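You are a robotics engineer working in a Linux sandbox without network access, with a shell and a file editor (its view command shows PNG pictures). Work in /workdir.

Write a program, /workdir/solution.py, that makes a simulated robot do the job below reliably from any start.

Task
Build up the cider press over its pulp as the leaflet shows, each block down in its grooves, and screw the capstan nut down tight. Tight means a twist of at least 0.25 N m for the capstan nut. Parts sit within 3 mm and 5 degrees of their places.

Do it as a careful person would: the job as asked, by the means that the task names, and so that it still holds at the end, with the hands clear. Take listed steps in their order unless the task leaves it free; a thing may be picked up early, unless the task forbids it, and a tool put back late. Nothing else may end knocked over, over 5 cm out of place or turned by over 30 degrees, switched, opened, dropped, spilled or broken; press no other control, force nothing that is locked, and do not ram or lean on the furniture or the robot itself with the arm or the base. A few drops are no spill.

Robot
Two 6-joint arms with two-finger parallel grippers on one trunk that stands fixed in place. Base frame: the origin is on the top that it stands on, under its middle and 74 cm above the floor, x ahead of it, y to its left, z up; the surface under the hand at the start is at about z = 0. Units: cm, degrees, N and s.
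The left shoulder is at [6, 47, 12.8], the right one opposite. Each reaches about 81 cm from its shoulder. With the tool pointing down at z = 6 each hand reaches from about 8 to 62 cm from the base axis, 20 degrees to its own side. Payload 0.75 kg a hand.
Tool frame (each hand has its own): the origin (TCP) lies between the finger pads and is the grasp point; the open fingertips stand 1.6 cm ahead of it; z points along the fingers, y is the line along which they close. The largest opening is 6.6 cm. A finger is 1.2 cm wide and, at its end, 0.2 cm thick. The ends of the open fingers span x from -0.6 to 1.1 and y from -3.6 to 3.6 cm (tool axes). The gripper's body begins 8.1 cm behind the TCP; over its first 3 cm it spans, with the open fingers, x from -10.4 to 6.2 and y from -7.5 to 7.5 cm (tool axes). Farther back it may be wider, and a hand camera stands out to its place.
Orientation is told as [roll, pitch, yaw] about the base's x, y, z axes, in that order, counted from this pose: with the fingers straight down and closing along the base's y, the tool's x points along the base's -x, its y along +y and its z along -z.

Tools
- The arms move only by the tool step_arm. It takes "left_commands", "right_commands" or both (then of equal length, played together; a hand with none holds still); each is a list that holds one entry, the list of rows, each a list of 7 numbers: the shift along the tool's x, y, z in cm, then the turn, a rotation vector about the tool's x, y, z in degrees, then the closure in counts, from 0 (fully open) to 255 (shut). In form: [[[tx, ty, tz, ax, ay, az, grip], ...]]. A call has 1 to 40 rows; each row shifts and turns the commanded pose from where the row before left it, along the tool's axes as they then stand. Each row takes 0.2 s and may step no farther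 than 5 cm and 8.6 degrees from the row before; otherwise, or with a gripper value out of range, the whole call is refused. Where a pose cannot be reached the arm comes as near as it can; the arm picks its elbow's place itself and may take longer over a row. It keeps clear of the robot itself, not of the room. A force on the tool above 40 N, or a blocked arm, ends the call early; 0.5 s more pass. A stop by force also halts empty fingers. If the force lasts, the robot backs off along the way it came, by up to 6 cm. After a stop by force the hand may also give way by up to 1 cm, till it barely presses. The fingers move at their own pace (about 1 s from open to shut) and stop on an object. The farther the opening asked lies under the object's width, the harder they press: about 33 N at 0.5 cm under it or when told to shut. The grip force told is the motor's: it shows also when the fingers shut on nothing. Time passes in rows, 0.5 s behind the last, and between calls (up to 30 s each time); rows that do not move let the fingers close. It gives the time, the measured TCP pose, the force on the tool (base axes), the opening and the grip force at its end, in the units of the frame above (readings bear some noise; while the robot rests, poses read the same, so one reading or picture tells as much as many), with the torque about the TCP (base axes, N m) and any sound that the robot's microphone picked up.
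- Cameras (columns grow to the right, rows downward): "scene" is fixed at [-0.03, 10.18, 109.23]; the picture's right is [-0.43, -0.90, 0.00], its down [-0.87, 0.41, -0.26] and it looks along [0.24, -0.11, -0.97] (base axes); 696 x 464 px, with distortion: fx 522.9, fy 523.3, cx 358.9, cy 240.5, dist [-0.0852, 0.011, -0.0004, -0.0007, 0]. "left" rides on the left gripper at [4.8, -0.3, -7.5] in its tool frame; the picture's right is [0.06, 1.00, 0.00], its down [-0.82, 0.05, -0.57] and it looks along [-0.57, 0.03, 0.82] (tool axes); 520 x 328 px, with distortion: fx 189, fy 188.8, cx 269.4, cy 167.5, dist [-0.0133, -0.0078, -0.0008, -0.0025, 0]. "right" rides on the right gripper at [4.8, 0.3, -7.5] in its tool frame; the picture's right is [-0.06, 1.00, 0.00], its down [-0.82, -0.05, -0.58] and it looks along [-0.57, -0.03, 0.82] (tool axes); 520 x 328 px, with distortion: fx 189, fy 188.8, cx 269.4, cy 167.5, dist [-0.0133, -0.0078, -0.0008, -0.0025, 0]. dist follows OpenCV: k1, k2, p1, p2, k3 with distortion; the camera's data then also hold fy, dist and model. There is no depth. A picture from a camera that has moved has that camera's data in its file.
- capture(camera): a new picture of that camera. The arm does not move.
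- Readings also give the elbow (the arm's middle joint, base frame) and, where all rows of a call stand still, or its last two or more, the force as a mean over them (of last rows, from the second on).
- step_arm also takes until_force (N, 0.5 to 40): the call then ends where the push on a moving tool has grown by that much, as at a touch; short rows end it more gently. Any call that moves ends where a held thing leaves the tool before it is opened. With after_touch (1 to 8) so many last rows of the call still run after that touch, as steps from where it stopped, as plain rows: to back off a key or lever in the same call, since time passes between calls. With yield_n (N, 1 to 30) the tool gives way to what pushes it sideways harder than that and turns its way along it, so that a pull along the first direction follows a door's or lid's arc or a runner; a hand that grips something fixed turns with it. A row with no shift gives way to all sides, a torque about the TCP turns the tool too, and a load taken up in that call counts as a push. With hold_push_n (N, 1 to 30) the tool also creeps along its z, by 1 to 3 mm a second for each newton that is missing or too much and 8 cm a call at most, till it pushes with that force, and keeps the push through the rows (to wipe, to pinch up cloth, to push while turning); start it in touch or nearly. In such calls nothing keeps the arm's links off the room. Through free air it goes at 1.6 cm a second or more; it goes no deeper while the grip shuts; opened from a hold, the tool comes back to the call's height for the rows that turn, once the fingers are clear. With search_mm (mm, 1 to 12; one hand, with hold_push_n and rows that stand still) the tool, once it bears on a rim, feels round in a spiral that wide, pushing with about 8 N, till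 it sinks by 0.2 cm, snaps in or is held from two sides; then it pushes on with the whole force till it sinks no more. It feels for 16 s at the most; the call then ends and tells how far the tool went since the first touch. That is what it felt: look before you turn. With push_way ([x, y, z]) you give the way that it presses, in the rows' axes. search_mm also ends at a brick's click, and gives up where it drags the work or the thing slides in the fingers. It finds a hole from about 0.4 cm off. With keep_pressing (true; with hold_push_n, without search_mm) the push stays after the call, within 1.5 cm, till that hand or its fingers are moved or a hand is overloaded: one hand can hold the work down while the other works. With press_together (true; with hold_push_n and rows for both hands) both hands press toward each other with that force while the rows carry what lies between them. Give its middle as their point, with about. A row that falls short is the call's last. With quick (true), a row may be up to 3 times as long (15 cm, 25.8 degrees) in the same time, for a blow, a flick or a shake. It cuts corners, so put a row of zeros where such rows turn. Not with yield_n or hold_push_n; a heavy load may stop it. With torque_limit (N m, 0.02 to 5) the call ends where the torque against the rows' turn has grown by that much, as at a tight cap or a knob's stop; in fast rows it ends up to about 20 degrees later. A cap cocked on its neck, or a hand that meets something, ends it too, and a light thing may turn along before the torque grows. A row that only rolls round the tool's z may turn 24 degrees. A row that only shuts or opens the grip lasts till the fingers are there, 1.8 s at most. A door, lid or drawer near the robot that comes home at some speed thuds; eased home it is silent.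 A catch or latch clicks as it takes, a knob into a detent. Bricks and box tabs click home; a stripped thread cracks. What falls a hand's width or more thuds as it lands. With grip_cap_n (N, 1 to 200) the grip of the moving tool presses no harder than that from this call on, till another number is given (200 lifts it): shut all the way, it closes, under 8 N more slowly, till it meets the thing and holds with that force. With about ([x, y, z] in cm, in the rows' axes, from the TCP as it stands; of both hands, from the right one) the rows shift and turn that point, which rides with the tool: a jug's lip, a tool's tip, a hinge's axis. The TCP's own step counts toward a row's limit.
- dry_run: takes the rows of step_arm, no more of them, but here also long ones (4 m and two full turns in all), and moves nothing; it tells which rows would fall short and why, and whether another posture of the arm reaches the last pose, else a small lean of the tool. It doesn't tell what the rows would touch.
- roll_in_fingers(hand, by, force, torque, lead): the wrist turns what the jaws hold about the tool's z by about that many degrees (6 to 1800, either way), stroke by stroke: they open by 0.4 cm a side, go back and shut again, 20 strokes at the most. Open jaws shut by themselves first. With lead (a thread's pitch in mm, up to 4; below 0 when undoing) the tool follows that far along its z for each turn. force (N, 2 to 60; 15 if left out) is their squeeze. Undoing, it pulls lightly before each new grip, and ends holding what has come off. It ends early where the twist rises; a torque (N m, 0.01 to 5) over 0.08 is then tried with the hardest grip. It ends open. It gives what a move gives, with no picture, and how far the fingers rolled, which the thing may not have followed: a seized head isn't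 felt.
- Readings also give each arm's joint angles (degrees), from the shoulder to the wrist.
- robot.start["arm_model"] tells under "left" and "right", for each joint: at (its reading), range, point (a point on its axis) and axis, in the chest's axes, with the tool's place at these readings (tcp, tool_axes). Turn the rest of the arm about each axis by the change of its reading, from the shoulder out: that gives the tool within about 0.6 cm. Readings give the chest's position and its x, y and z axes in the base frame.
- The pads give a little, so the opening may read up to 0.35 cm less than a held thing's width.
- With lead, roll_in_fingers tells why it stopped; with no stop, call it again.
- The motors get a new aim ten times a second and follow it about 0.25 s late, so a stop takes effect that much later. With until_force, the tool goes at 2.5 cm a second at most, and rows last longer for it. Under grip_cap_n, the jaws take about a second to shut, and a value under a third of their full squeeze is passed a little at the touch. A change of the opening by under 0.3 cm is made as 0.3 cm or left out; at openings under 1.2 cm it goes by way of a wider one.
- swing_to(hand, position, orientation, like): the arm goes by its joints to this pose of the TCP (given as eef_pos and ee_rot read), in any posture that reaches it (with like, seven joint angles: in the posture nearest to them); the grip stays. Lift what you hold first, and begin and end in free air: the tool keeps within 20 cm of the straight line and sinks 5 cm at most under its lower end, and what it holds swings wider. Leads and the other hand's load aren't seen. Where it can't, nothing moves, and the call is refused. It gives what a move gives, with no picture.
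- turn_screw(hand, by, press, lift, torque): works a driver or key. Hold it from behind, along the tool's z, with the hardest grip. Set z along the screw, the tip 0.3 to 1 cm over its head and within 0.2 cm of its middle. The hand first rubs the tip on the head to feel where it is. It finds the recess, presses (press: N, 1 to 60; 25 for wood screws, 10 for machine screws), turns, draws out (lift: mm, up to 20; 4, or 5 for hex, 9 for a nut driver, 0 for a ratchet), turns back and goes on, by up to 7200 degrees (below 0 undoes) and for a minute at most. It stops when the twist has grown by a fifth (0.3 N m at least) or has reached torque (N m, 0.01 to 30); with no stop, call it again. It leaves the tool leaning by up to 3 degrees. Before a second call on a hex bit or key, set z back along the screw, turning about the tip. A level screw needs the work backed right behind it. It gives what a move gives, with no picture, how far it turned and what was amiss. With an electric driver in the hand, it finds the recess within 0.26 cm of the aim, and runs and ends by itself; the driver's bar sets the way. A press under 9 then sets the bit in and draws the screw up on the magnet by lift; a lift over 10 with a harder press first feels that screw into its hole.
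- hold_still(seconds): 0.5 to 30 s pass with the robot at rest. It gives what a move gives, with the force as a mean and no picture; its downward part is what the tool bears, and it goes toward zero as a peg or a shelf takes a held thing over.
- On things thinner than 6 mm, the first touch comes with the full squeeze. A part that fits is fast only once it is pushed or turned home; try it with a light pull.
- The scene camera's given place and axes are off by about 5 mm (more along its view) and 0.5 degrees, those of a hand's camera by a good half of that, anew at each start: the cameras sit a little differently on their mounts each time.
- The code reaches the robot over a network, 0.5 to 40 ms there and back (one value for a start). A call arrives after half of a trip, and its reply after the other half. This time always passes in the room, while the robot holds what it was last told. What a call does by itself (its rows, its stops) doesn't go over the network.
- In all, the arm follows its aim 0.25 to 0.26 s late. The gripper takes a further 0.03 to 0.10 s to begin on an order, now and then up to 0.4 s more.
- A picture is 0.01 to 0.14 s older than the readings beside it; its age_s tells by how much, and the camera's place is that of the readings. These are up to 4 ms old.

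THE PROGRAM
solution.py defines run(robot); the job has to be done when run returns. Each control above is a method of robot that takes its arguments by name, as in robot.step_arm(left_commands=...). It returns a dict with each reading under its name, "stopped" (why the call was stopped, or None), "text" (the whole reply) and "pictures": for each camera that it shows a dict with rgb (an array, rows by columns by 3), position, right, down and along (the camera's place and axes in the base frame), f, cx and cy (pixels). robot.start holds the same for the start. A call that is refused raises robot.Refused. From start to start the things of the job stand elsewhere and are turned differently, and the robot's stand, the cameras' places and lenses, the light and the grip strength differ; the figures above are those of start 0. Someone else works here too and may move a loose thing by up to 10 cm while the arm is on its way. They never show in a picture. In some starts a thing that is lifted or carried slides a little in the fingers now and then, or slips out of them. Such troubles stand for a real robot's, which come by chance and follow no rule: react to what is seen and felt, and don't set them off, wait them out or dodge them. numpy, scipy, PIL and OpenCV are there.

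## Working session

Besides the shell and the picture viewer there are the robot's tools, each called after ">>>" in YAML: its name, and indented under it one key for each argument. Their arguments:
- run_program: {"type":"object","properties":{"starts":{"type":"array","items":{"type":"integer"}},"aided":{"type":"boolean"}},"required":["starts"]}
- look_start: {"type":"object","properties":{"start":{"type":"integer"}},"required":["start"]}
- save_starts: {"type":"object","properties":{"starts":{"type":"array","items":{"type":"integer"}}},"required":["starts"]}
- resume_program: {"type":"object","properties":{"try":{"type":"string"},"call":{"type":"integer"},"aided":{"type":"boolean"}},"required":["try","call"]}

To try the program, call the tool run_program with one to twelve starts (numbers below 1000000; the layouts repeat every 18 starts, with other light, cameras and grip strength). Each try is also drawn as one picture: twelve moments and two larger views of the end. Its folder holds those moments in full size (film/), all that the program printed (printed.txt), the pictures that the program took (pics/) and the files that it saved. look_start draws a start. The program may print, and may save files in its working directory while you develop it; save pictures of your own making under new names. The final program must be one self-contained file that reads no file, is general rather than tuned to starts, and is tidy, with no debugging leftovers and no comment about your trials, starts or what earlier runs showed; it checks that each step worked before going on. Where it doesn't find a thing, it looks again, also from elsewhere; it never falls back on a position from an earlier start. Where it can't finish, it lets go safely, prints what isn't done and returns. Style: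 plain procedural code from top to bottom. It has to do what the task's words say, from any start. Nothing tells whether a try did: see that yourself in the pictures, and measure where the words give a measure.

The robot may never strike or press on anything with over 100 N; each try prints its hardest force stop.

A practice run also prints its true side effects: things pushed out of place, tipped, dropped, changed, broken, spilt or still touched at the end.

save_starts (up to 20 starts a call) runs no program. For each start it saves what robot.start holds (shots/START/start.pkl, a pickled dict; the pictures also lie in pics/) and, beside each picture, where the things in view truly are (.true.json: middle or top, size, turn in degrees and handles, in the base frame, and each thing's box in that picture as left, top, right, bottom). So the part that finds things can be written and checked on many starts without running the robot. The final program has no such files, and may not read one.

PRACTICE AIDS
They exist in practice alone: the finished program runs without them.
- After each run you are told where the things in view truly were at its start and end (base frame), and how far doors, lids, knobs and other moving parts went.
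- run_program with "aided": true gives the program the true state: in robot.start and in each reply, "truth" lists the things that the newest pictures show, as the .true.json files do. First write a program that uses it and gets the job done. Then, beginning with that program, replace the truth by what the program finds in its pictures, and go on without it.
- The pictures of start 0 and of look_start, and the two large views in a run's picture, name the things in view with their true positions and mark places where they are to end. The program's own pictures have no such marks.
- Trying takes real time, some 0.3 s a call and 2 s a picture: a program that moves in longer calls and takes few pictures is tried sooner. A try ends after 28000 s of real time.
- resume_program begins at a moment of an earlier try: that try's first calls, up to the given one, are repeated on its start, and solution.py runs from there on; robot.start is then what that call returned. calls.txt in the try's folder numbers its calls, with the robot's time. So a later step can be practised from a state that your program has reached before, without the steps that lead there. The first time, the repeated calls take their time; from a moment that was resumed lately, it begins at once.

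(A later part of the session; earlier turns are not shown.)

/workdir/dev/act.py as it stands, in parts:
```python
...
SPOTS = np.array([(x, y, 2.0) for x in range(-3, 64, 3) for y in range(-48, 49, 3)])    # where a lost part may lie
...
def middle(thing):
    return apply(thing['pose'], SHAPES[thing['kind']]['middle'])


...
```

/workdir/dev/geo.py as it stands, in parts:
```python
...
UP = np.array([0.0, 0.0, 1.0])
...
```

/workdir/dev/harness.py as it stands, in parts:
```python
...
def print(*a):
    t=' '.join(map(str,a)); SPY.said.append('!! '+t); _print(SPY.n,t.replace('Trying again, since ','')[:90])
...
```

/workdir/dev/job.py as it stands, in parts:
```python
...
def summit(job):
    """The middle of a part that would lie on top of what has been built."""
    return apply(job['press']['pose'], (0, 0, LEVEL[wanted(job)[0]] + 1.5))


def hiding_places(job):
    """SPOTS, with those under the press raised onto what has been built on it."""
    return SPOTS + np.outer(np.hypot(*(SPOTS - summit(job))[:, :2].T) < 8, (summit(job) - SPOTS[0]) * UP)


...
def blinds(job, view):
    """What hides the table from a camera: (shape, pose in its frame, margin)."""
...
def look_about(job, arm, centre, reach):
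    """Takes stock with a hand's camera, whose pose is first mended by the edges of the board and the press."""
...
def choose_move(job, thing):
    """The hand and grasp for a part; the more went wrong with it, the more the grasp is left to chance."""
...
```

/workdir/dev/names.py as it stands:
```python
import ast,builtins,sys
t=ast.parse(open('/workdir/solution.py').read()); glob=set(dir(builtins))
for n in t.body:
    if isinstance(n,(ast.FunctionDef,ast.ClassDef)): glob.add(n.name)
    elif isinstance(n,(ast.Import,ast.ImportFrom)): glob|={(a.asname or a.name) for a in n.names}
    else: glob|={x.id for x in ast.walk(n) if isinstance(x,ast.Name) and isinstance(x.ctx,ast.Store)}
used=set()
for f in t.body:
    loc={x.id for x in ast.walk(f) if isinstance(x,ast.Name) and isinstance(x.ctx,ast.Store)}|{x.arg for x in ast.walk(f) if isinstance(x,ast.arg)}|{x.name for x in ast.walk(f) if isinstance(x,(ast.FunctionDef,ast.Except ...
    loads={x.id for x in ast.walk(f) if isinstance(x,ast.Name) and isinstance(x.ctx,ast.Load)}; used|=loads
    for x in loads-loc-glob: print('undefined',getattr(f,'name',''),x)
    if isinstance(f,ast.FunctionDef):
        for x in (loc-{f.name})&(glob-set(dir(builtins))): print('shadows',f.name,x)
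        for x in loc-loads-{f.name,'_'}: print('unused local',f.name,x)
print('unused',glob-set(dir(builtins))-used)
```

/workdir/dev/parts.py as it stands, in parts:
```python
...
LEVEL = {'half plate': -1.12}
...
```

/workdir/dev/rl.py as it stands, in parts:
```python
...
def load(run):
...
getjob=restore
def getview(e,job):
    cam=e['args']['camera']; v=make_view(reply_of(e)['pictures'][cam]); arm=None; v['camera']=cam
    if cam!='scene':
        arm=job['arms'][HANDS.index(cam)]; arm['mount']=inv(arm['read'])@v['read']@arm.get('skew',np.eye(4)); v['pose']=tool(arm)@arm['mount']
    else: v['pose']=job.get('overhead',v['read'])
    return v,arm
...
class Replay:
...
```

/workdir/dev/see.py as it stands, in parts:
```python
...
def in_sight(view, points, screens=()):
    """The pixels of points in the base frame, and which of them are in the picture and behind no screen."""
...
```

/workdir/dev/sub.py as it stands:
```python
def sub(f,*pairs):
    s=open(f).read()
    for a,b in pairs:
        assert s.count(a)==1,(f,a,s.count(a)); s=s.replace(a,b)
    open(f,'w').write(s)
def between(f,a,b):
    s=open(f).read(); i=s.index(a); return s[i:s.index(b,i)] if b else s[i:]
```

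```bash
cd /workdir/dev; cat geo.py parts.py
```

```text
import cv2
import numpy as np
from scipy.optimize import least_squares
from scipy.sparse.csgraph import dijkstra
from scipy.spatial import ConvexHull
from scipy.spatial.transform import Rotation

# ---------------------------------------------------------------- poses (4 x 4, cm and degrees)

UP = np.array([0.0, 0.0, 1.0])
STILL = np.eye(4)


def first(pair):
    return pair[0]


def unit(v):
    return v / (np.linalg.norm(v, axis=-1, keepdims=True) + 1e-12)


def pose(at=(0, 0, 0), turn=(0, 0, 0)):
    """The pose at a point, turned by a rotation vector in degrees."""
    T = np.eye(4)
    T[:3, :3] = cv2.Rodrigues(np.radians(np.asarray(turn, float)))[0]
    T[:3, 3] = at
    return T


def shift(x=0.0, y=0.0, z=0.0):
    return pose((x, y, z))


def spin(x=0.0, y=0.0, z=0.0):
    return pose(turn=(x, y, z))


def inv(T):
    out = np.eye(4)
    out[:3, :3] = T[:3, :3].T
    out[:3, 3] = -T[:3, :3].T @ T[:3, 3]
    return out


def apply(T, points):
    return np.asarray(points) @ T[:3, :3].T + T[:3, 3]


def six(T):
    """A pose as its shift and its rotation vector."""
    return np.r_[T[:3, 3], Rotation.from_matrix(T[:3, :3]).as_rotvec(degrees=True)]


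def gap(A, B):
    """Distance and angle between two poses."""
    d = six(inv(A) @ B)
    return np.linalg.norm(d[:3]), np.linalg.norm(d[3:])


def angle(a, b):
    return np.degrees(np.arccos(np.clip(unit(np.asarray(a, float)) @ unit(np.asarray(b, float)), -1, 1)))


def wrap(a, period=360.0):
    return (a + period / 2) % period - period / 2


def heading(v):
    return np.degrees(np.arctan2(v[1], v[0]))


# ---------------------------------------------------------------- shapes, as unions of convex solids


def box(x0, x1, y0, y1, z0, z1):
    return np.array([[x, y, z] for x in (x0, x1) for y in (y0, y1) for z in (z0, z1)], float)


def prism(outline, z0, z1):
    return np.array([[x, y, z] for x, y in outline for z in (z0, z1)], float)


def arc(radius, start=0.0, end=360.0, step=15.0):
    a = np.radians(np.linspace(start, end, int(np.ceil(abs(end - start) / step)) + 1))
    return radius * np.c_[np.cos(a), np.sin(a)]


def disc(radius, z0, z1, x=0.0, step=15.0):
    return prism(arc(radius, step=step)[:-1] + (x, 0), z0, z1)


def depth_in(shape, points):
    """How far points lie outside a shape; below 0 inside."""
    d = points @ shape['planes'][:, :3].T + shape['planes'][:, 3]
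    return np.maximum.reduceat(d, shape['starts'], axis=1).min(axis=1)


def make_shape(solids, bore=None, spacing=0.2, unseen=0):
    """Planes and edge samples of a union of convex solids.

    bore is (radius, heights of its rims) of a hole along z; the last `unseen` solids give no edges.
    """
    planes, starts, samples = [], [], []
    for k, corners in enumerate(solids):
        hull = ConvexHull(corners)
        starts.append(len(planes))
        planes += list(np.unique(hull.equations.round(6) + 0.0, axis=0))
        if k >= len(solids) - unseen:
            continue
        for i, near in enumerate(hull.neighbors):
            for corner, j in enumerate(near):
                n1, n2 = hull.equations[i, :3], hull.equations[j, :3]
                if j > i and n1 @ n2 < 0.99999:
                    a, b = corners[np.delete(hull.simplices[i], corner)]
                    count = max(1, round(np.linalg.norm(b - a) / spacing))
                    samples += [np.r_[a + (b - a) * (s + 0.5) / count, unit(b - a), n1, n2] for s in range(count)]
    corners = np.vstack(solids)
    shape = {'planes': np.array(planes), 'starts': np.array(starts), 'solids': solids, 'corners': corners,
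             'low': corners.min(axis=0), 'high': corners.max(axis=0)}
    shape['middle'] = (shape['low'] + shape['high']) / 2
    if not samples:
        return shape
    inside = np.random.default_rng(0).uniform(shape['low'], shape['high'], (600, 3))
    shape['core'] = inside[(depth_in(shape, inside) < -0.2) & (np.hypot(*inside[:, :2].T) > bool(bore))][:40]
    samples = np.array(samples)
    across = np.cross(samples[:, 3:6], samples[:, 6:9])
    filled = sum(depth_in(shape, samples[:, :3] + 0.06 * (np.cos(a) * samples[:, 6:9] + np.sin(a) * across)) < 0
                 for a in np.radians(np.arange(22.5, 360, 45)))
    smooth = np.sum(samples[:, 6:9] * samples[:, 9:12], axis=1) > 0.9
    samples = samples[np.where(smooth, filled < 6, (filled != 4) & (filled < 8))]
    if bore:
        samples = samples[np.hypot(samples[:, 0], samples[:, 1]) > bore[0]]
        ring = np.array([[x, y, z, -y / bore[0], x / bore[0], 0, 0, 0, 1, 1, 0, 0]
                         for x, y in arc(bore[0], step=12)[:-1] for z in bore[1]])
        samples = np.vstack([samples, ring[depth_in(shape, ring[:, :3]) < 0.01]])
    shape.update(points=samples[:, :3], along=samples[:, 3:6], face1=samples[:, 6:9], face2=samples[:, 9:12])
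    shape['smooth'] = np.sum(shape['face1'] * shape['face2'], axis=1) > 0.9
    return shape


def hidden_by(shape, eye, points, margin=-0.02):
    """Which points the shape, grown by the margin, hides from the eye (all in the shape's frame)."""
    planes = shape['planes']
    at_eye = planes[:, :3] @ eye + planes[:, 3] - margin
    rate = (points - eye) @ planes[:, :3].T
    rate[np.abs(rate) < 1e-9] = 1e-9
    t = -at_eye / rate
    enter = np.maximum.reduceat(np.where(rate < 0, t, 0.0), shape['starts'], axis=1)
    leave = np.minimum.reduceat(np.where(rate > 0, t, 1.0), shape['starts'], axis=1)
    return (np.maximum(enter, 0) < np.minimum(leave, 1)).any(axis=1)


# ---------------------------------------------------------------- pictures

PAD = 60                    # pixels round the edge maps


def make_view(picture):
    """A picture with its lens and the camera's pose as it is read."""
    T = np.eye(4)
    T[:3, :3] = Rotation.from_matrix(np.c_[picture['right'], picture['down'], picture['along']]).as_matrix()
    T[:3, 3] = picture['position']
    rgb = np.asarray(picture['rgb'], np.float32)
    tone = cv2.GaussianBlur(np.sqrt(rgb + 12.0) * 16.0, (0, 0), 0.6)
    return {'rgb': rgb, 'tone': tone, 'read': T, 'pose': T, 'dist': np.asarray(picture.get('dist', np.zeros(5)), float),
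            'f': np.array([picture['f'], picture.get('fy', picture['f'])]),
            'c': np.array([picture['cx'], picture['cy']])}


def project(view, points):
    """Pixels of points in the camera's frame."""
    z = np.maximum(points[..., 2], 0.5)
    x, y = np.clip(points[..., 0] / z, -2, 2), np.clip(points[..., 1] / z, -2, 2)
    k1, k2, p1, p2, k3 = view['dist']
    r2 = np.minimum(x * x + y * y, 3.3)
    bend = 1 + r2 * (k1 + r2 * (k2 + r2 * k3))
    u = x * bend + 2 * p1 * x * y + p2 * (r2 + 2 * x * x)
    v = y * bend + p1 * (r2 + 2 * y * y) + 2 * p2 * x * y
    return np.stack([u, v], axis=-1) * view['f'] + view['c']


def in_picture(view, pixels, border=2):
    h, w = view['rgb'].shape[:2]
    return (pixels >= border).all(axis=-1) & (pixels[..., 0] < w - 1 - border) & (pixels[..., 1] < h - 1 - border)


def read_at(image, pixels):
    flat = pixels.reshape(-1, pixels.shape[-2], 2).astype(np.float32)
    values = cv2.remap(image, flat, None, cv2.INTER_LINEAR, borderMode=cv2.BORDER_REPLICATE)
    return values.reshape(pixels.shape[:-1] + image.shape[2:])


def seen_edges(view, shape, T, screens=()):
    """The edge samples of a shape at T (camera's frame) that show: points, pixels and normals in the picture.

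    screens lists (shape, pose, margin) of what may stand in front.
    """
    eye = inv(T)[:3, 3]
    sight = eye - shape['points']
    front1, front2 = np.sum(shape['face1'] * sight, axis=1) > 0, np.sum(shape['face2'] * sight, axis=1) > 0
    keep = np.where(shape['smooth'], front1 != front2, front1 | front2)
    points, along = shape['points'][keep], shape['along'][keep]
    placed = apply(T, points)
    keep = in_picture(view, project(view, placed)) & (placed[:, 2] > 1)
    points, along = points[keep], along[keep]
    keep = ~hidden_by(shape, eye, points)
    for other, S, margin in screens:
        keep &= ~hidden_by(other, inv(S)[:3, 3], apply(inv(S) @ T, points), margin)
    points, along = points[keep], along[keep]
    pixels = project(view, apply(T, points))
    tangent = unit(project(view, apply(T, points + 0.02 * along)) - pixels)
    return points, pixels, np.c_[-tangent[:, 1], tangent[:, 0]]


def edge_profiles(view, pixels, normals, span):
    """The strength of the picture's edges along each normal, every half pixel."""
    steps = np.arange(-span - 1, span + 1.01, 0.5)
    line = pixels[:, None] + steps[None, :, None] * normals[:, None]
    side = np.c_[normals[:, 1], -normals[:, 0]][:, None]
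    tone = sum(read_at(view['tone'], line + s * side) for s in (-1.5, 0, 1.5)) / 3
    step = tone[:, 2:] - tone[:, :-2]
    grey = step.mean(axis=2, keepdims=True)
    return steps[1:-1], np.sqrt(grey[..., 0] ** 2 + 4 * np.mean((step - grey) ** 2, axis=2))


def edge_peaks(view, pixels, normals, span, count=4):
    """The places of the strongest edges along each normal and how far to trust them."""
    steps, strength = edge_profiles(view, pixels, normals, span)
    left, mid, right = strength[:, :-2], strength[:, 1:-1], strength[:, 2:]
    peak = np.where((mid > left) & (mid >= right), mid, 0)
    place = steps[1:-1] + 0.25 * np.clip((left - right) / np.minimum(left - 2 * mid + right, -1e-6), -1, 1)
    order = np.argsort(-peak, axis=1)[:, :count]
    peak = np.take_along_axis(peak, order, axis=1)
    return np.take_along_axis(place, order, axis=1), peak ** 2 / (peak ** 2 + 36)


def fit(view, shape, T, stiff, screens=(), spans=(8, 5, 3, 2), prior=None):
    """Moves a shape (pose T in the camera's frame) onto the picture's edges, held to the prior by a stiffness.

    Gives the pose, the share of its edges that was found, their number and the information matrix.
    """
    prior = T if prior is None else prior
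    found, info = np.zeros(1), np.zeros((6, 6))
    for span in spans:
        points, pixels, normals = seen_edges(view, shape, T, screens)
        if len(points) < 12:
            return T, 0.0, 0, np.zeros((6, 6))
        places, trust = edge_peaks(view, pixels, normals, span)
        for width in span * np.array([0.6, 0.45, 0.35, 0.3]):
            placed = apply(T, points)
            off = places - np.sum((project(view, placed) - pixels) * normals, axis=1)[:, None]
            weight = trust * np.exp(-0.5 * (off / width) ** 2)
            found = weight.max(axis=1)
            error = np.sum(weight * off, axis=1) / (weight.sum(axis=1) + 1e-9)
            pull = normals * view['f'] / placed[:, 2:]
            pull = np.c_[pull, -np.sum(pull * placed[:, :2], axis=1) / placed[:, 2]] @ T[:3, :3]
            J = np.c_[pull, np.radians(np.cross(points, pull))]
            weighted = J.T * found / (8 * width ** 2)
            info = weighted @ J
            move = np.linalg.solve(info + stiff, weighted @ error - stiff @ six(inv(prior) @ T))
            T = T @ pose(move[:3], move[3:])
    return T, float(found.mean()), len(found), info


def edge_maps(view):
    """For eight directions of the normal, how much each pixel looks like an edge."""
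    if 'maps' not in view:
        dx, dy = (cv2.Sobel(view['tone'], cv2.CV_32F, *order, scale=1 / 8) for order in ((1, 0), (0, 1)))
        strength = []
        for a in np.radians(np.arange(0, 180, 22.5)):
            step = dx * np.float32(np.cos(a)) + dy * np.float32(np.sin(a))
            grey = step.mean(axis=2)
            strength.append(np.sqrt(grey ** 2 + 4 * np.mean((step - grey[..., None]) ** 2, axis=2)))
        clean = [np.maximum(strength[k] - 1.5 * strength[k - 4], 0) ** 2 for k in range(8)]
        view['maps'] = np.array([cv2.copyMakeBorder(cv2.GaussianBlur(m / (m + 16), (0, 0), 1.0), *[PAD] * 4,
                                                    cv2.BORDER_CONSTANT, value=0.1) for m in clean])
    return view['maps']


def maps_for(maps, normals):
    return [maps[k] for k in np.round(np.arctan2(normals[:, 1], normals[:, 0]) * 8 / np.pi).astype(int) % 8]


def slide(maps, corners, rows, columns):
    """The mean of windows cut from padded maps, each map with its own corner."""
    corners = np.round(corners[:, :2]).astype(int) + PAD
    return sum(m[y:y + rows, x:x + columns] for m, (x, y) in zip(maps, corners)) / len(corners)


def support(view, shape, T, screens):
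    """How a picture bears out a shape's edges, each stretch of the picture counted once.

    Gives the evidence for the shape, and the share of its edges that shows on its weakest side and slant.
    """
    _, pixels, normals = seen_edges(view, shape, T, screens)
    if len(pixels) < 30:
        return -np.inf, 0.0
    places, trust = edge_peaks(view, pixels, normals, 2)
    found, ways = (trust * np.exp(-0.5 * (places / 0.8) ** 2)).max(axis=1), arc(1, step=22.5).T
    weight = 1 / np.sum(np.exp(-np.sum((pixels[:, None] - pixels) ** 2, axis=2) / 8) * (normals @ normals.T) ** 2, axis=1)
    groups = (pixels - pixels.mean(axis=0)) @ ways > 0, (normals @ ways) ** 2
    return weight @ (found - 0.35), np.sqrt(np.prod([((weight * found) @ group / (weight @ group)).min() for group in groups]))


def locate(view, shape, T, stiff, screens, reach, moves=(STILL,)):
    """Like fit, but first slides the shape over the picture by up to reach cm, after each of some moves."""
    depth = np.linalg.norm(apply(T, shape['middle']))
    reach = int(min(PAD, reach * view['f'][0] / max(depth, 8)))
    starts = []
    for guess in (T @ move for move in moves):
        points, pixels, normals = (a[::len(a) // 250 + 1] for a in seen_edges(view, shape, guess, screens))
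        if len(points) >= 12:
            score = slide(maps_for(edge_maps(view), normals), pixels - reach, 2 * reach + 1, 2 * reach + 1)
            tops = np.argwhere(score == cv2.dilate(score, np.ones((7, 7))))
            away = np.median(apply(guess, points)[:, 2]) / view['f'][0]
            starts += [(score[y, x], shift((x - reach) * away, (y - reach) * away) @ guess) for y, x in tops]
    starts = [T] + [start for _, start in sorted(starts, key=lambda start: -start[0])[:3]]
    fits = [fit(view, shape, start, stiff, screens, prior=T) for start in starts]
    moves = [six(inv(T) @ found[0]) for found in fits]
    return fits[np.argmax([support(view, shape, found[0], screens)[0] - 0.25 * move @ stiff @ move for found, move in zip(fits, moves)])]


def carried_over(T):
    """Turns a small move of a frame into the move that it gives the pose T in it, in T's own axes."""
    A = np.kron(np.eye(2), T[:3, :3].T)
    A[:3, 3:] = T[:3, :3].T @ np.radians(np.cross(np.eye(3), T[:3, 3])).T
    return A


def stiffness(slack, T=STILL):
    """The information on a pose T in a frame that may be off by so much along and about the frame's axes."""
    A = carried_over(T)
    return np.linalg.inv(A @ np.diag(np.square(slack)) @ A.T)


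def reconcile(poses, slacks, sightings):
    """The poses of cameras and things that agree best with all sightings (camera, thing, pose, information)."""
    best = list(poses)
    for _ in range(3):
        H = np.diag(1 / np.concatenate(slacks) ** 2)
        pull = H @ np.concatenate([six(inv(now) @ T) for now, T in zip(best, poses)])
        for camera, thing, T, info in sightings:
            now = inv(best[camera]) @ best[thing]
            J = np.zeros((6, len(pull)))
            J[:, 6 * thing:6 * thing + 6], J[:, 6 * camera:6 * camera + 6] = np.eye(6), -carried_over(now)
            H, pull = H + J.T @ info @ J, pull + J.T @ info @ six(inv(now) @ T)
        best = [T @ pose(move[:3], move[3:]) for T, move in zip(best, np.linalg.solve(H, pull).reshape(-1, 6))]
    return best
from geo import *

# ---------------------------------------------------------------- the parts of the kit (cm)

BOARD_TOP = 1.1
STAND = 1.0                 # the height of the stands under the bar and the collar
RIM = 13.7                  # the staves' tops over the board; the press's frame lies there, on the spindle
PULP, SPINDLE_TOP, SPINDLE = -1.2, 7.9, 0.68
PLATE_FLOOR, PLATE_TOP, KNOB_X, KNOB_TOP = 1.3, 1.8, 5.6, 3.5
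GROOVE = 3.3                # from the spindle to the middle of a block
LONG_FLOOR, DARK_FLOOR = 2.0, 2.1   # the floors of the blocks' notches
SHEET = shift(z=0.2) @ spin(y=-62) @ shift(x=14.85)     # the middle of the leaflet, seen from the middle of its foot


def plate_strip(x0, y0, y1, radius=7.05):
    """The outline of a half plate beyond x0, between y0 and y1."""
    y0, y1 = np.clip([y0, y1], -np.sqrt(radius ** 2 - x0 ** 2), np.sqrt(radius ** 2 - x0 ** 2))
    return np.vstack([arc(radius, *np.degrees(np.arcsin([y0 / radius, y1 / radius])), 4), [[x0, y0], [x0, y1]]])


def notched_block(half, floor, teeth):
    return [box(-half, half, -1, 1, 0, floor)] + [box(a, b, -1, 1, floor, 2.6) for a, b in teeth]


SHAPES = {
    'half plate': make_shape([prism(plate_strip(0.25, -8, 8), 0, PLATE_FLOOR), disc(0.7, PLATE_TOP, KNOB_TOP, KNOB_X)]
                             + [prism(plate_strip(*strip), PLATE_FLOOR, PLATE_TOP)
                                for strip in ((0.25, -8, -4.4), (0.95, -2.2, 2.2), (0.25, 4.4, 8))],
                             bore=(0.92, [PLATE_FLOOR]), spacing=0.25),
    'long block': make_shape(notched_block(5.2, LONG_FLOOR, [(-5.2, -4.4), (-2.2, 2.2), (4.4, 5.2)])),
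    'dark block': make_shape(notched_block(4.8, DARK_FLOOR, [(-4.8, -1.5), (1.5, 4.8)])),
    'thrust bar': make_shape([box(-4.6, 4.6, -1.4, 1.4, 0, 1.2)], bore=(0.77, [0, 1.2])),
    'collar': make_shape([disc(1.73, 0, 0.6, step=7.5)], bore=(0.745, [0, 0.6])),
    'nut': make_shape([disc(1.55, 0, 2.4), box(-2.9, 2.9, -0.47, 0.47, 0.65, 2.39),
                       box(-0.47, 0.47, -2.9, 2.9, 0.65, 2.39)], bore=(0.75, [0, 2.4]), spacing=0.15),
    'press': make_shape([apply(spin(z=15 * k), box(7.28, 8.02, -0.84, 0.84, -8, 0)) for k in range(24)]
                        + [np.vstack([disc(SPINDLE, PULP, SPINDLE_TOP - 0.3), disc(0.45, PULP, SPINDLE_TOP)]),
                           box(-0.15, 0.15, 5.87, 7.28, PULP, 0), box(-0.15, 0.15, -7.28, -5.87, PULP, 0),
                           disc(8.22, -2.42, -1.2, step=6), disc(9.8, -11, -9.9, step=6), disc(7.33, -8, PULP, step=7.5)],
                        spacing=0.3, unseen=1),
    'board': make_shape([box(-15, 15, -40, 40, -BOARD_TOP, 0)], spacing=0.7),
    'leaflet': make_shape([apply(SHEET, solid) for solid in (box(-14.85, 14.85, -21, 21, -0.6, 0), box(-14, -5.1, -20.2, 0, 0, 0.1),
                                                             box(3.8, 12.7, -20.2, 20.2, 0, 0.1), disc(3.05, 0, 0.1) - (9.7, 10.1, 0))], spacing=0.6),
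}
PRESS_HULL = make_shape([disc(8.3, -11, 0), disc(10, -RIM, -9.8), box(-12.5, -9, -1.5, 1.5, -RIM, -9.8),
                         disc(SPINDLE, 0, SPINDLE_TOP, step=30)], unseen=4)
LEAFLET = make_shape([np.vstack([box(-0.4, 19.3, -21, 21, 0, 0.1), box(13.5, 19.3, -21, 21, 26.4, 26.5)])], unseen=1)
MAST = make_shape([disc(5.5, 0, 5, step=45), np.vstack([disc(3, 5, 6, step=45), disc(3, 59, 60, -16, 45)])], unseen=2)
TRUNK = make_shape([disc(4, 0, 70, step=45)], unseen=1)     # the room that the arms are kept out of
ARM_BASE = make_shape([disc(10.5, 0, 2.5, step=45), disc(6.5, 2.5, 10, step=45)], unseen=2)
STANDS = {'thrust bar': make_shape([box(x - 0.5, x + 0.5, -1.8, 1.8, 0, STAND) for x in (-3.1, 3.1)], unseen=2),
          'collar': make_shape([disc(1.05, 0, STAND, step=45), disc(0.5, STAND, 1.4, step=45)], unseen=2)}
COUNT = {'half plate': 2, 'long block': 2, 'dark block': 2, 'thrust bar': 1, 'collar': 1, 'nut': 1}
LEVEL = {'half plate': -1.12}
LEVEL['long block'] = LEVEL['half plate'] + PLATE_FLOOR
LEVEL['dark block'] = LEVEL['long block'] + LONG_FLOOR
LEVEL['thrust bar'] = LEVEL['dark block'] + DARK_FLOOR
LEVEL['collar'] = LEVEL['thrust bar'] + 1.2
LEVEL['nut'] = LEVEL['collar'] + 0.6
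```

```bash
cd /workdir/dev; cat see.py; cat build.py; python3 names.py
```

```text
from parts import *

# ---------------------------------------------------------------- finding things in a picture

# a part's lightness, warmth and greenness beside the board's, and how much they vary
HUES = {'half plate': ((0.05, 0.62, 0.01), (0.35, 0.16, 0.05)), 'long block': ((-0.35, 0.9, 0.0), (0.4, 0.18, 0.05)),
        'dark block': ((-1.25, 0.85, -0.09), (0.65, 0.25, 0.06)), 'thrust bar': ((-0.85, 1.35, -0.6), (0.6, 0.4, 0.22)),
        'collar': ((-0.7, 1.3, 0.24), (0.55, 0.4, 0.1)), 'nut': ((-1.55, 0.05, -0.06), (0.65, 0.2, 0.07)),
        'leaflet': ((0.45, 0.13, -0.04), (0.25, 0.12, 0.06))}
BLOCKS = ('long block', 'dark block')
SYMMETRY = {'half plate': 360, 'collar': 1, 'nut': 90}
FOUND = 0.28                # the least score of a part that counts as found


def hues(view):
    """Each pixel's lightness, warmth and greenness, on a log scale."""
    if 'hues' not in view:
        r, g, b = np.log(cv2.GaussianBlur(view['rgb'], (0, 0), 0.8) + 8).transpose(2, 0, 1)
        view['hues'] = np.dstack([(r + g + b) / 3, r - b, g - (r + b) / 2])
    return view['hues']


def likeness(values, kind, tint):
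    usual, spread = HUES[kind]
    return np.float32(1 / (1 + np.sum(((values - tint - usual) / spread) ** 2, axis=-1) / 6) ** 2)


def in_sight(view, points, screens=()):
    """The pixels of points in the base frame, and which of them are in the picture and behind no screen."""
    seen = apply(inv(view['pose']), points)
    pixels = project(view, seen)
    clear = in_picture(view, pixels) & (seen[..., 2] > 3)
    for shape, S, margin in screens:
        clear[clear] = ~hidden_by(shape, inv(S)[:3, 3], apply(inv(S), seen[clear]), margin)
    return pixels, clear


def board_tint(view, board, otherwise=None):
    """The board's hue in a picture, by which the light and the camera's colour cast are told."""
    pixels, clear = in_sight(view, apply(board, [(x, y, 0) for x in range(-13, 14) for y in range(-38, 39) if np.hypot(x, y) > 11]))
    values = read_at(hues(view), pixels[None])[0]
    values = values[clear & (values[:, 0] > 4.1) & (values[:, 1] < 0.35)]
    return np.median(values, axis=0) if len(values) > 100 else otherwise


def find_panel(view, alike, frame, half, xs, ys, turns):
    """The pose on the table at which a rectangle, in a frame that rides with it, stands out most in a map."""
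    ring = np.array([(a, b) for a in np.linspace(-1, 1, 9) for b in np.linspace(-1, 1, 9) if 1 in (abs(a), abs(b))])
    marks = apply(frame, np.c_[np.vstack([ring * (np.array(half) - 1.3), ring * (np.array(half) + 1.3)]), np.zeros(64)])
    places, choices = np.array([(x, y, 0) for x in xs for y in ys]), []
    for turn in turns:
        pixels, clear = in_sight(view, apply(spin(z=turn), marks) + places[:, None])
        score = np.where(clear, read_at(alike, pixels), 0.5) @ np.repeat([1, -1], 32)
        choices.append((score.max(), pose(places[score.argmax()], (0, 0, turn))))
    return max(choices, key=first)[1]


def find_stand(view):
    """The poses of the board, the press and the leaflet in the scene's picture, or None where one does not show."""
    light, warm = hues(view)[..., 0], hues(view)[..., 1]
    board = find_panel(view, (1 - warm) * (light > 4), shift(z=BOARD_TOP), (15, 40), np.arange(18, 56, 1.5),
                       np.arange(-30, 30, 1.5), range(-45, 46, 3)) @ shift(z=BOARD_TOP)
    flat = locate(view, SHAPES['board'], inv(view['pose']) @ board, stiffness([1.5, 1.5, 0.7, 0.5, 0.5, 2]), [], 2.5)
    tub = locate(view, SHAPES['press'], flat[0] @ shift(z=RIM), stiffness([3, 3, 0.2, 0.5, 0.5, 0.3]), [], 8)
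    sightings = [(0, 1, flat[0], flat[3]), (0, 2, tub[0], tub[3]), (1, 2, shift(z=RIM), stiffness([3, 3] + [0.01] * 4))]
    standing = (9, 9, 0.01, 0.01, 0.01, 9)
    view['pose'], board, press = reconcile([view['pose'], board, board @ shift(z=RIM)], [[0.6] * 6, standing, standing], sightings)
    tint = board_tint(view, board)
    if tint is None or min(flat[1], tub[1]) < 0.4:
        return None
    leaflet = find_panel(view, likeness(hues(view), 'leaflet', tint), SHEET, (14.9, 21), range(35, 75), range(-40, 40), range(-32, 33, 4))
    sheet = locate(view, SHAPES['leaflet'], inv(view['pose']) @ leaflet, stiffness([1, 1, 0.1, 0.2, 0.2, 2]), [], 1.5)
    return (board, press, view['pose'] @ sheet[0]) if sheet[1] > 0.25 else None


def ground_at(board, points, margin=0.0):
    return BOARD_TOP * (np.abs(apply(inv(board), points)[..., :2]) + margin < (15, 40)).all(axis=-1)


def stood(kind, turn):
    """A part turned so, with its middle over the origin and its foot on the ground."""
    R = pose(turn=six(turn)[3:]) @ shift(*-SHAPES[kind]['middle'])
    return shift(z=-apply(R, SHAPES[kind]['corners'])[:, 2].min()) @ R


def lying(kind, roll):
    """A part on the ground, rolled so far about its length."""
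    return stood(kind, spin(x=roll))


def from_above(view, centre, half, height, cell, screens):
    """A picture redrawn on a level plane: the plane's points, their hues and edge maps, and which of them show."""
    xs, ys = (c + np.arange(-h, h, cell) for c, h in zip(centre, half[:2]))
    points = np.dstack([*np.meshgrid(xs, ys), np.full((len(ys), len(xs)), height)])
    pixels = in_sight(view, points)[0]
    clear = cv2.resize(np.float32(in_sight(view, points[1::4, 1::4], screens)[1]), (len(xs), len(ys))) > 0.6
    maps = edge_maps({'tone': read_at(view['tone'], pixels)})
    maps[:, PAD:-PAD, PAD:-PAD][:, ~clear] = 0.15
    return {'points': points, 'cell': cell, 'hues': read_at(hues(view), pixels), 'maps': maps, 'clear': clear}


def top_of(kind, roll):
    """The height of the main face that a lying part turns upward."""
    return PLATE_TOP if kind == 'half plate' else apply(lying(kind, roll), SHAPES[kind]['corners'])[:, 2].max()


def match_top(plane, kind, roll, tint):
    """For each point of a plane: how well the outline and hue of a part's top match there, and at which heading."""
    shape, size = SHAPES[kind], plane['clear'].shape
    alike = np.pad(np.where(plane['clear'], likeness(plane['hues'], kind, tint), np.float32(0.25)), PAD)
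    T, best, turns = lying(kind, roll), np.zeros(size), np.zeros(size)
    level = (np.abs(apply(T, shape['points'])[:, 2] - top_of(kind, roll) + 0.2) < 0.45) & (np.abs(shape['along'] @ T[2, :3]) < 0.1)
    outline = np.random.default_rng(0).permutation(np.flatnonzero(level))[:80]
    for turn in np.arange(0, 360 if roll else SYMMETRY.get(kind, 180), 6):
        T = spin(z=turn) @ lying(kind, roll)
        maps = maps_for(plane['maps'], np.cross(shape['along'][outline] @ T[:3, :3].T, UP))
        score = slide(maps, apply(T, shape['points'][outline]) / plane['cell'], *size)
        score *= np.sqrt(slide([alike] * 40, apply(T, shape['core']) / plane['cell'], *size))
        turns[score > best], best = turn, np.maximum(score, best)
    return best, turns


def rolled_over(kind, T):
    """A part's pose, and its pose the other way up unless that makes no difference."""
    centre = shift(*SHAPES[kind]['middle'])
    return [T] + [T @ centre @ spin(x=180) @ inv(centre)] * (kind not in ('thrust bar', 'collar'))


def examine(view, kind, guesses, tint, screens):
    """The loose part that best explains the picture near one of the guesses, level or tilted, with a score."""
    shape, choices = SHAPES[kind], []
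    most = np.minimum(np.degrees(2 / (shape['high'] - shape['low'])[1::-1]), 20)
    for T in (T for guess in guesses for T in rolled_over(kind, guess)):
        local = inv(pose(apply(T, shape['middle']), (0, 0, heading(T[:3, 0])))) @ T
        tilts = [STILL] + [inv(local) @ spin(*most * way) @ local for way in arc(1, step=90 if kind != 'nut' else 45)[:-1]]
        found = locate(view, shape, inv(view['pose']) @ T, stiffness((0.8, 0.8, 0.5, *0.6 * most, 5), local), screens, 0.8, tilts)
        odds, share = support(view, shape, found[0], screens)
        choices.append((odds - 1.5 * (T[2, 2] < -0.5), view['pose'] @ found[0], share))
    _, T, share = max(choices, key=first)
    pixels, clear = in_sight(view, apply(T, shape['core']), screens)
    alike = np.where(clear, likeness(read_at(hues(view), pixels[None])[0], kind, tint), 0.1)
    return {'kind': kind, 'pose': T, 'placed': False, 'score': share * np.sqrt(alike.mean())}


def find_parts(view, kinds, board, centre, half, tint, screens):
    """The loose parts of some kinds that a picture may show on a patch of the table, or of the press's top."""
    eye, found, floor = view['pose'][:3, 3], [], (centre[2] - 2.3) * (centre[2] > RIM)
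    cell = np.clip(1.5 * np.linalg.norm(eye - centre) / view['f'][0], 0.16, 0.25)
    planes = [from_above(view, centre, half, floor + height, cell, screens) for height in (2.3, 3.4)]
    around = np.ones((int(6 / cell) | 1,) * 2)
    for kind in kinds:
        matches = []
        for roll in (0, 90)[:1 + (kind in BLOCKS + ('thrust bar',))]:
            top = top_of(kind, roll)
            grounds = floor + ground_at(board, planes[0]['points']) + 0.6 * (top < 1.5)
            high = grounds + top > floor + 2.85
            (score, turns), (score2, turns2) = (match_top(plane, kind, roll, tint) for plane in planes)
            points = np.where(high[..., None], planes[1]['points'], planes[0]['points'])
            feet = eye + (points - eye) * ((grounds + top - eye[2]) / (points[..., 2] - eye[2]))[..., None] - top * UP
            matches.append((np.where(high, score2, score), np.where(high, turns2, turns), feet, roll))
        best = np.max([match[0] for match in matches], axis=0)
        tops = np.argwhere((best == cv2.dilate(best, around)) & (best > 0.2) & planes[0]['clear'])
        for y, x in sorted(tops, key=lambda top: -best[tuple(top)])[:2 * COUNT[kind] + 1]:
            near = np.linalg.norm(planes[0]['points'] - planes[0]['points'][y, x], axis=2) < 3
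            spots = [np.unravel_index(np.argmax(score * near), near.shape) for score, *_ in matches]
            guesses = [pose(feet[at], (0, 0, turns[at])) @ lying(kind, roll) for at, (_, turns, feet, roll) in zip(spots, matches)]
            found.append(examine(view, kind, guesses, tint, screens))
    return found


def find_upended(view, kind, board, centre, half, tint, screens):
    """Like find_parts, for a block that stands on its end or the nut on two of its wings, at patches of their hue."""
    shape, found = SHAPES[kind], []
    R = stood(kind, spin(x=90) @ spin(z=45) if kind == 'nut' else spin(y=90))
    turns = [inv(R) @ spin(z=a) @ R for a in range(0, 360, 15)]
    plane = from_above(view, centre, half, BOARD_TOP + apply(R, shape['middle'])[2], 0.25, screens)
    alike = cv2.GaussianBlur(likeness(plane['hues'], kind, tint) * plane['clear'], (0, 0), 4)
    tops = np.argwhere((alike == cv2.dilate(alike, np.ones((25, 25)))) & (alike > 0.2))
    for y, x in sorted(tops, key=lambda top: -alike[tuple(top)])[:4]:
        T = shift(*plane['points'][y, x, :2], ground_at(board, plane['points'][y, x])) @ R
        T = locate(view, shape, inv(view['pose']) @ T, stiffness((3, 3, 0.3, 2, 2, 90), R), screens, 4, turns)[0]
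        found.append(examine(view, kind, [view['pose'] @ T], tint, screens))
    return found
import sys,re
out=[]
for f in sys.argv[1:]:
    s=open(f'/workdir/dev/{f}.py').read()
    s=re.sub(r'^from (geo|kin|parts|see|plan|act|job) import \*\n','',s,flags=re.M)
    out.append(s.strip('\n')+'\n')
open('/workdir/solution.py','w').write('\n\n'.join(out))
shadows shift y
shadows shift x
shadows spin y
shadows spin x
shadows box y
shadows box x
shadows prism y
shadows prism x
shadows disc x
shadows make_shape k
shadows make_shape y
shadows make_shape x
shadows hidden_by leave
shadows project y
shadows project x
shadows seen_edges sight
shadows seen_edges other
shadows seen_edges placed
shadows fit placed
shadows edge_maps k
shadows maps_for k
shadows slide y
shadows slide x
shadows locate y
shadows locate x
shadows straight k
shadows board_tint y
shadows board_tint x
shadows find_panel y
shadows find_panel x
shadows lying roll
shadows top_of roll
shadows match_top roll
shadows find_parts y
shadows find_parts roll
shadows find_parts x
shadows find_upended y
shadows find_upended x
shadows joint_line k
shadows find_way wanted
shadows grasp_sites y
shadows grasp_sites x
shadows play k
shadows sight_press roll
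shadows survey k
shadows survey loose
shadows take_post solid
shadows goals_for x
shadows screw_down astray
shadows look_about k
shadows make_way solid
shadows look_over k
shadows resting_goals y
shadows resting_goals x
shadows ways_on roll
shadows check_place leave
shadows run k
unused {'run', 'wrap', 'LEAD_IN'}
```

```bash
cd /workdir/dev; export OPENBLAS_NUM_THREADS=1; python3 - <<'E'
from sub import *
sub('job.py',('''    """SPOTS, with those under the press raised onto what has been built on it."""
    return SPOTS + np.outer(np.hypot(*(SPOTS - summit(job))[:, :2].T) < 8, (summit(job) - SPOTS[0]) * UP)
''','''    """SPOTS, with those under the press raised onto what has been built: the stack, or the plates round it."""
    top, away = summit(job)[2], np.hypot(*(SPOTS - summit(job))[:, :2].T)
    ledge = min(top, job['press']['pose'][2, 3] + LEVEL['long block'] + 1.5)
    return np.c_[SPOTS[:, :2], np.select([away < 5, away < 8], [top, ledge], SPOTS[:, 2])]
'''))
E
cat > c27.py <<'E'
from rl import *
L=load('027:117')
for e in L[326:400]:
    if e['call']=='capture' and 'look_about' in e['stack'] and e['args']['camera']!='scene':
        job=getjob(e['job']); v,arm=getview(e,job); c=np.array([34.9,-5.9,15.8])
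        px,cl=in_sight(v,c[None],blinds(job,v))
        if not cl[0]: continue
        job['robot']=Replay([e]); f=look_about(job,arm,np.array([34,-6,16.5]),17)
        print(e['n'],e['stack'][-4:],round(np.linalg.norm(v['pose'][:3,3]-c)),[(t['kind'],middle(t).round(1).tolist(),round(float(t['score']),2)) for t in f])
        t=[t for t in f if t['kind']=='collar']
        if t:
            try: a,g=choose_move(job,t[0]); print('   move',a['name'],g['width'],g['graze'])
            except Trouble as x: print('   ',x)
E
time python3 c27.py
```

```text
331 ['inspect', 'look_over', 'look_about', 'look'] 39 []
333 ['seek', 'look_over', 'look_about', 'look'] 18 [('collar', [35.3, -6.2, 16.0], 0.44)]
   move right 3.35 0.0
338 ['seek', 'look_over', 'look_about', 'look'] 37 [('collar', [35.2, -5.8, 16.1], 0.31)]
   move right 3.35 0.0
351 ['seek', 'look_over', 'look_about', 'look'] 33 [('collar', [35.4, -6.3, 16.2], 0.55)]
   move right 3.35 0.0
366 ['seek', 'look_over', 'look_about', 'look'] 17 [('collar', [35.4, -6.1, 15.8], 0.6)]
   move right 3.35 0.5
382 ['seek', 'look_over', 'look_about', 'look'] 39 [('collar', [35.2, -5.6, 16.1], 0.36)]
   move right 3.35 0.0
389 ['seek', 'look_over', 'look_about', 'look'] 57 []
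real	0m49.824s
user	0m49.255s
sys	0m0.532s
```

```bash
cd /workdir/dev; export OPENBLAS_NUM_THREADS=1; sed -n 1,48p harness.py; grep -n "wrap(" *.py | grep -v "^geo" | cut -d: -f1 | sort -u | tr '\n' ' '; grep -n "loose\b" act.py; python3 -m pyflakes --version
```

```text
import pickle, time, traceback
CPU_CAP=800
def tlist(t): return [] if t is None else t['things'] if isinstance(t,dict) else t
def snapshot(job):
    s={k:v for k,v in job.items() if k not in('robot','arms','fixtures','notes')}
    s['fixtures']=[T for _,T in job['fixtures']]
    s['arms']=[{k:(v if k!='load' else (None if v is None else ([t is v for t in job['things']]+[True]).index(True))) for k,v in a.items()} for a in job['arms']]
    return s
def restore(s,robot=None):
    job=dict({'odds':np.ones(len(SPOTS)),'looks':0},**s); job.update(robot=robot,notes=[]); job['things']=[dict(t) for t in s['things']]; job['arms']=[dict(a) for a in s['arms']]
    if 'stands' not in job: job['stands']={k:pose([*T[:2,3],ground_at(job['board']['pose'],T[:3,3])],(0,0,heading(T[:3,0]))) for k,T in job.pop('rests').items()}
    if len(job['odds'])!=len(SPOTS): job['odds']=np.ones(len(SPOTS))
    F=s['fixtures']+[STILL]*(len(s['fixtures'])%3==0)
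    job['fixtures']=list(zip([SHAPES['board'],PRESS_HULL,LEAFLET,MAST,ARM_BASE,ARM_BASE,TRUNK][-len(F):],F))
    for a in job['arms']: a['load']=None if a['load'] is None else job['things'][a['load']]
    return job
def bare(r):
    r=dict(r); r['pictures']={c:{k:v for k,v in p.items() if k!='rgb'} for c,p in (r.get('pictures') or {}).items()}; r['text']=r.get('text','')[-300:] if r.get('stopped') else ''; return r
class Spy:
    def __init__(s,robot):
        s.r=robot; s.start=robot.start; s.Refused=robot.Refused; s.n=0; s.job=None; s.t=0; s.f=open('log.pkl','wb'); s.said=[]
        pickle.dump(dict(n=0,call='start',args={},stack=[],reply=bare(robot.start),job=None,said=[],cpu=0),s.f)
    def __getattr__(s,name):
        def call(**k):
            r=getattr(s.r,name)(**k); s.n+=1; s.t=r.get('t',s.t)
            st=[f.name for f in traceback.extract_stack()[:-1]]; st=st[len(st)-st[::-1].index('run'):] if 'run' in st else st
            if s.job: s.said+=s.job['notes']; s.job['notes'].clear()
            pickle.dump(dict(n=s.n,call=name,args=k,stack=st,reply=bare(r),job=snapshot(s.job) if s.job else None,said=s.said,cpu=time.process_time()),s.f); s.said=[]; s.f.flush()
            if time.process_time()>CPU_CAP and name=='capture': raise RuntimeError('cpu cap')
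            return r
        return call
_run,_new_job,_print=run,new_job,print
def new_job(robot):
    if 'STATE' in globals():
        import base64,zlib
        robot.job=restore(pickle.loads(zlib.decompress(base64.b64decode(STATE))),robot); take_readings(robot.job,robot.start)
    else: robot.job=_new_job(robot)
    return robot.job
def print(*a):
    t=' '.join(map(str,a)); SPY.said.append('!! '+t); _print(SPY.n,t.replace('Trying again, since ','')[:90])
def run(robot):
    global SPY
    SPY=Spy(robot)
    try: _run(SPY)
    except Exception: SPY.said.append(traceback.format_exc()); _print(SPY.n,traceback.format_exc()[-300:])
    SPY.hold_still(seconds=0.5); _print('calls',SPY.n,'cpu',round(time.process_time()))
a2.py b1.py c15.py c16.py d2.py e1.py t24.py t25.py 294:def survey(job, arms, loose=None, rough=False, turns=(0,), views=None):
297:    loose is a part that is held or may have moved, by one of the turns too. Gives the share of its edges that
301:    things = [job['press']] + [one for one in job['things'] if one['placed'] and one is not loose] + [loose] * bool(loose)
302:    holder = next((arm for arm in arms if loose and arm['load'] is loose), None)
305:    slacks += [[1e-3] * 6] + [np.array(ASTRAY) * (2, 2, 2, 5, 5, 9) if one is loose else AT_REST for one in things[1:]]
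316:                elif thing is loose:
335:        holder['hold'] = inv(tool(holder)) @ loose['pose']
python3.13: No module named pyflakes
```

```bash
cd /workdir/dev; export OPENBLAS_NUM_THREADS=1; grep -n "notes\|LEAD_IN\|def wrap\|SHOULDER_ROOM\|ledge" geo.py kin.py parts.py see.py plan.py act.py job.py | cut -c1-150; grep -n "roll(" act.py job.py
```

```text
geo.py:64:def wrap(a, period=360.0):
plan.py:12:SHOULDER_ROOM = 12                              # nearer to its own shoulder, the robot may hold a gripper off
plan.py:192:    cramped = SHOULDER_ROOM - np.linalg.norm(apply(poses[-1], PALM_SKIN) - arm['shoulder'], axis=1).min()
act.py:397:LEAD_IN = 0.7               # how far the nut sinks onto the spindle before its thread takes
act.py:504:            job['notes'].append('%.2f/%.2f' % (beside, over))
act.py:624:        job['notes'].append('%.2f/%.2f' % (misfit(nut, place_of(job, 'nut', 1))[1], twist))
job.py:32:    ledge = min(top, job['press']['pose'][2, 3] + LEVEL['long block'] + 1.5)
job.py:33:    return np.c_[SPOTS[:, :2], np.select([away < 5, away < 8], [top, ledge], SPOTS[:, 2])]
job.py:274:    job['notes'].append('-> %.2f/%.2f' % (beside, over))
job.py:375:           'stands': {}, 'odds': round_about((30, 0, 0), 30), 'looks': 0, 'troubles': 0, 'troubled': False, 'twist': None, 'notes': []}
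act.py:596:def roll(job, arm, nut, by, step, **options):
act.py:616:        if roll(job, arm, nut, 160 - arm['q'][5], 8, torque_limit=0.15):
act.py:620:                    roll(job, arm, nut, 3, 3)
act.py:622:        roll(job, arm, nut, -6 - 6 * max(twist, 0), 8)
```

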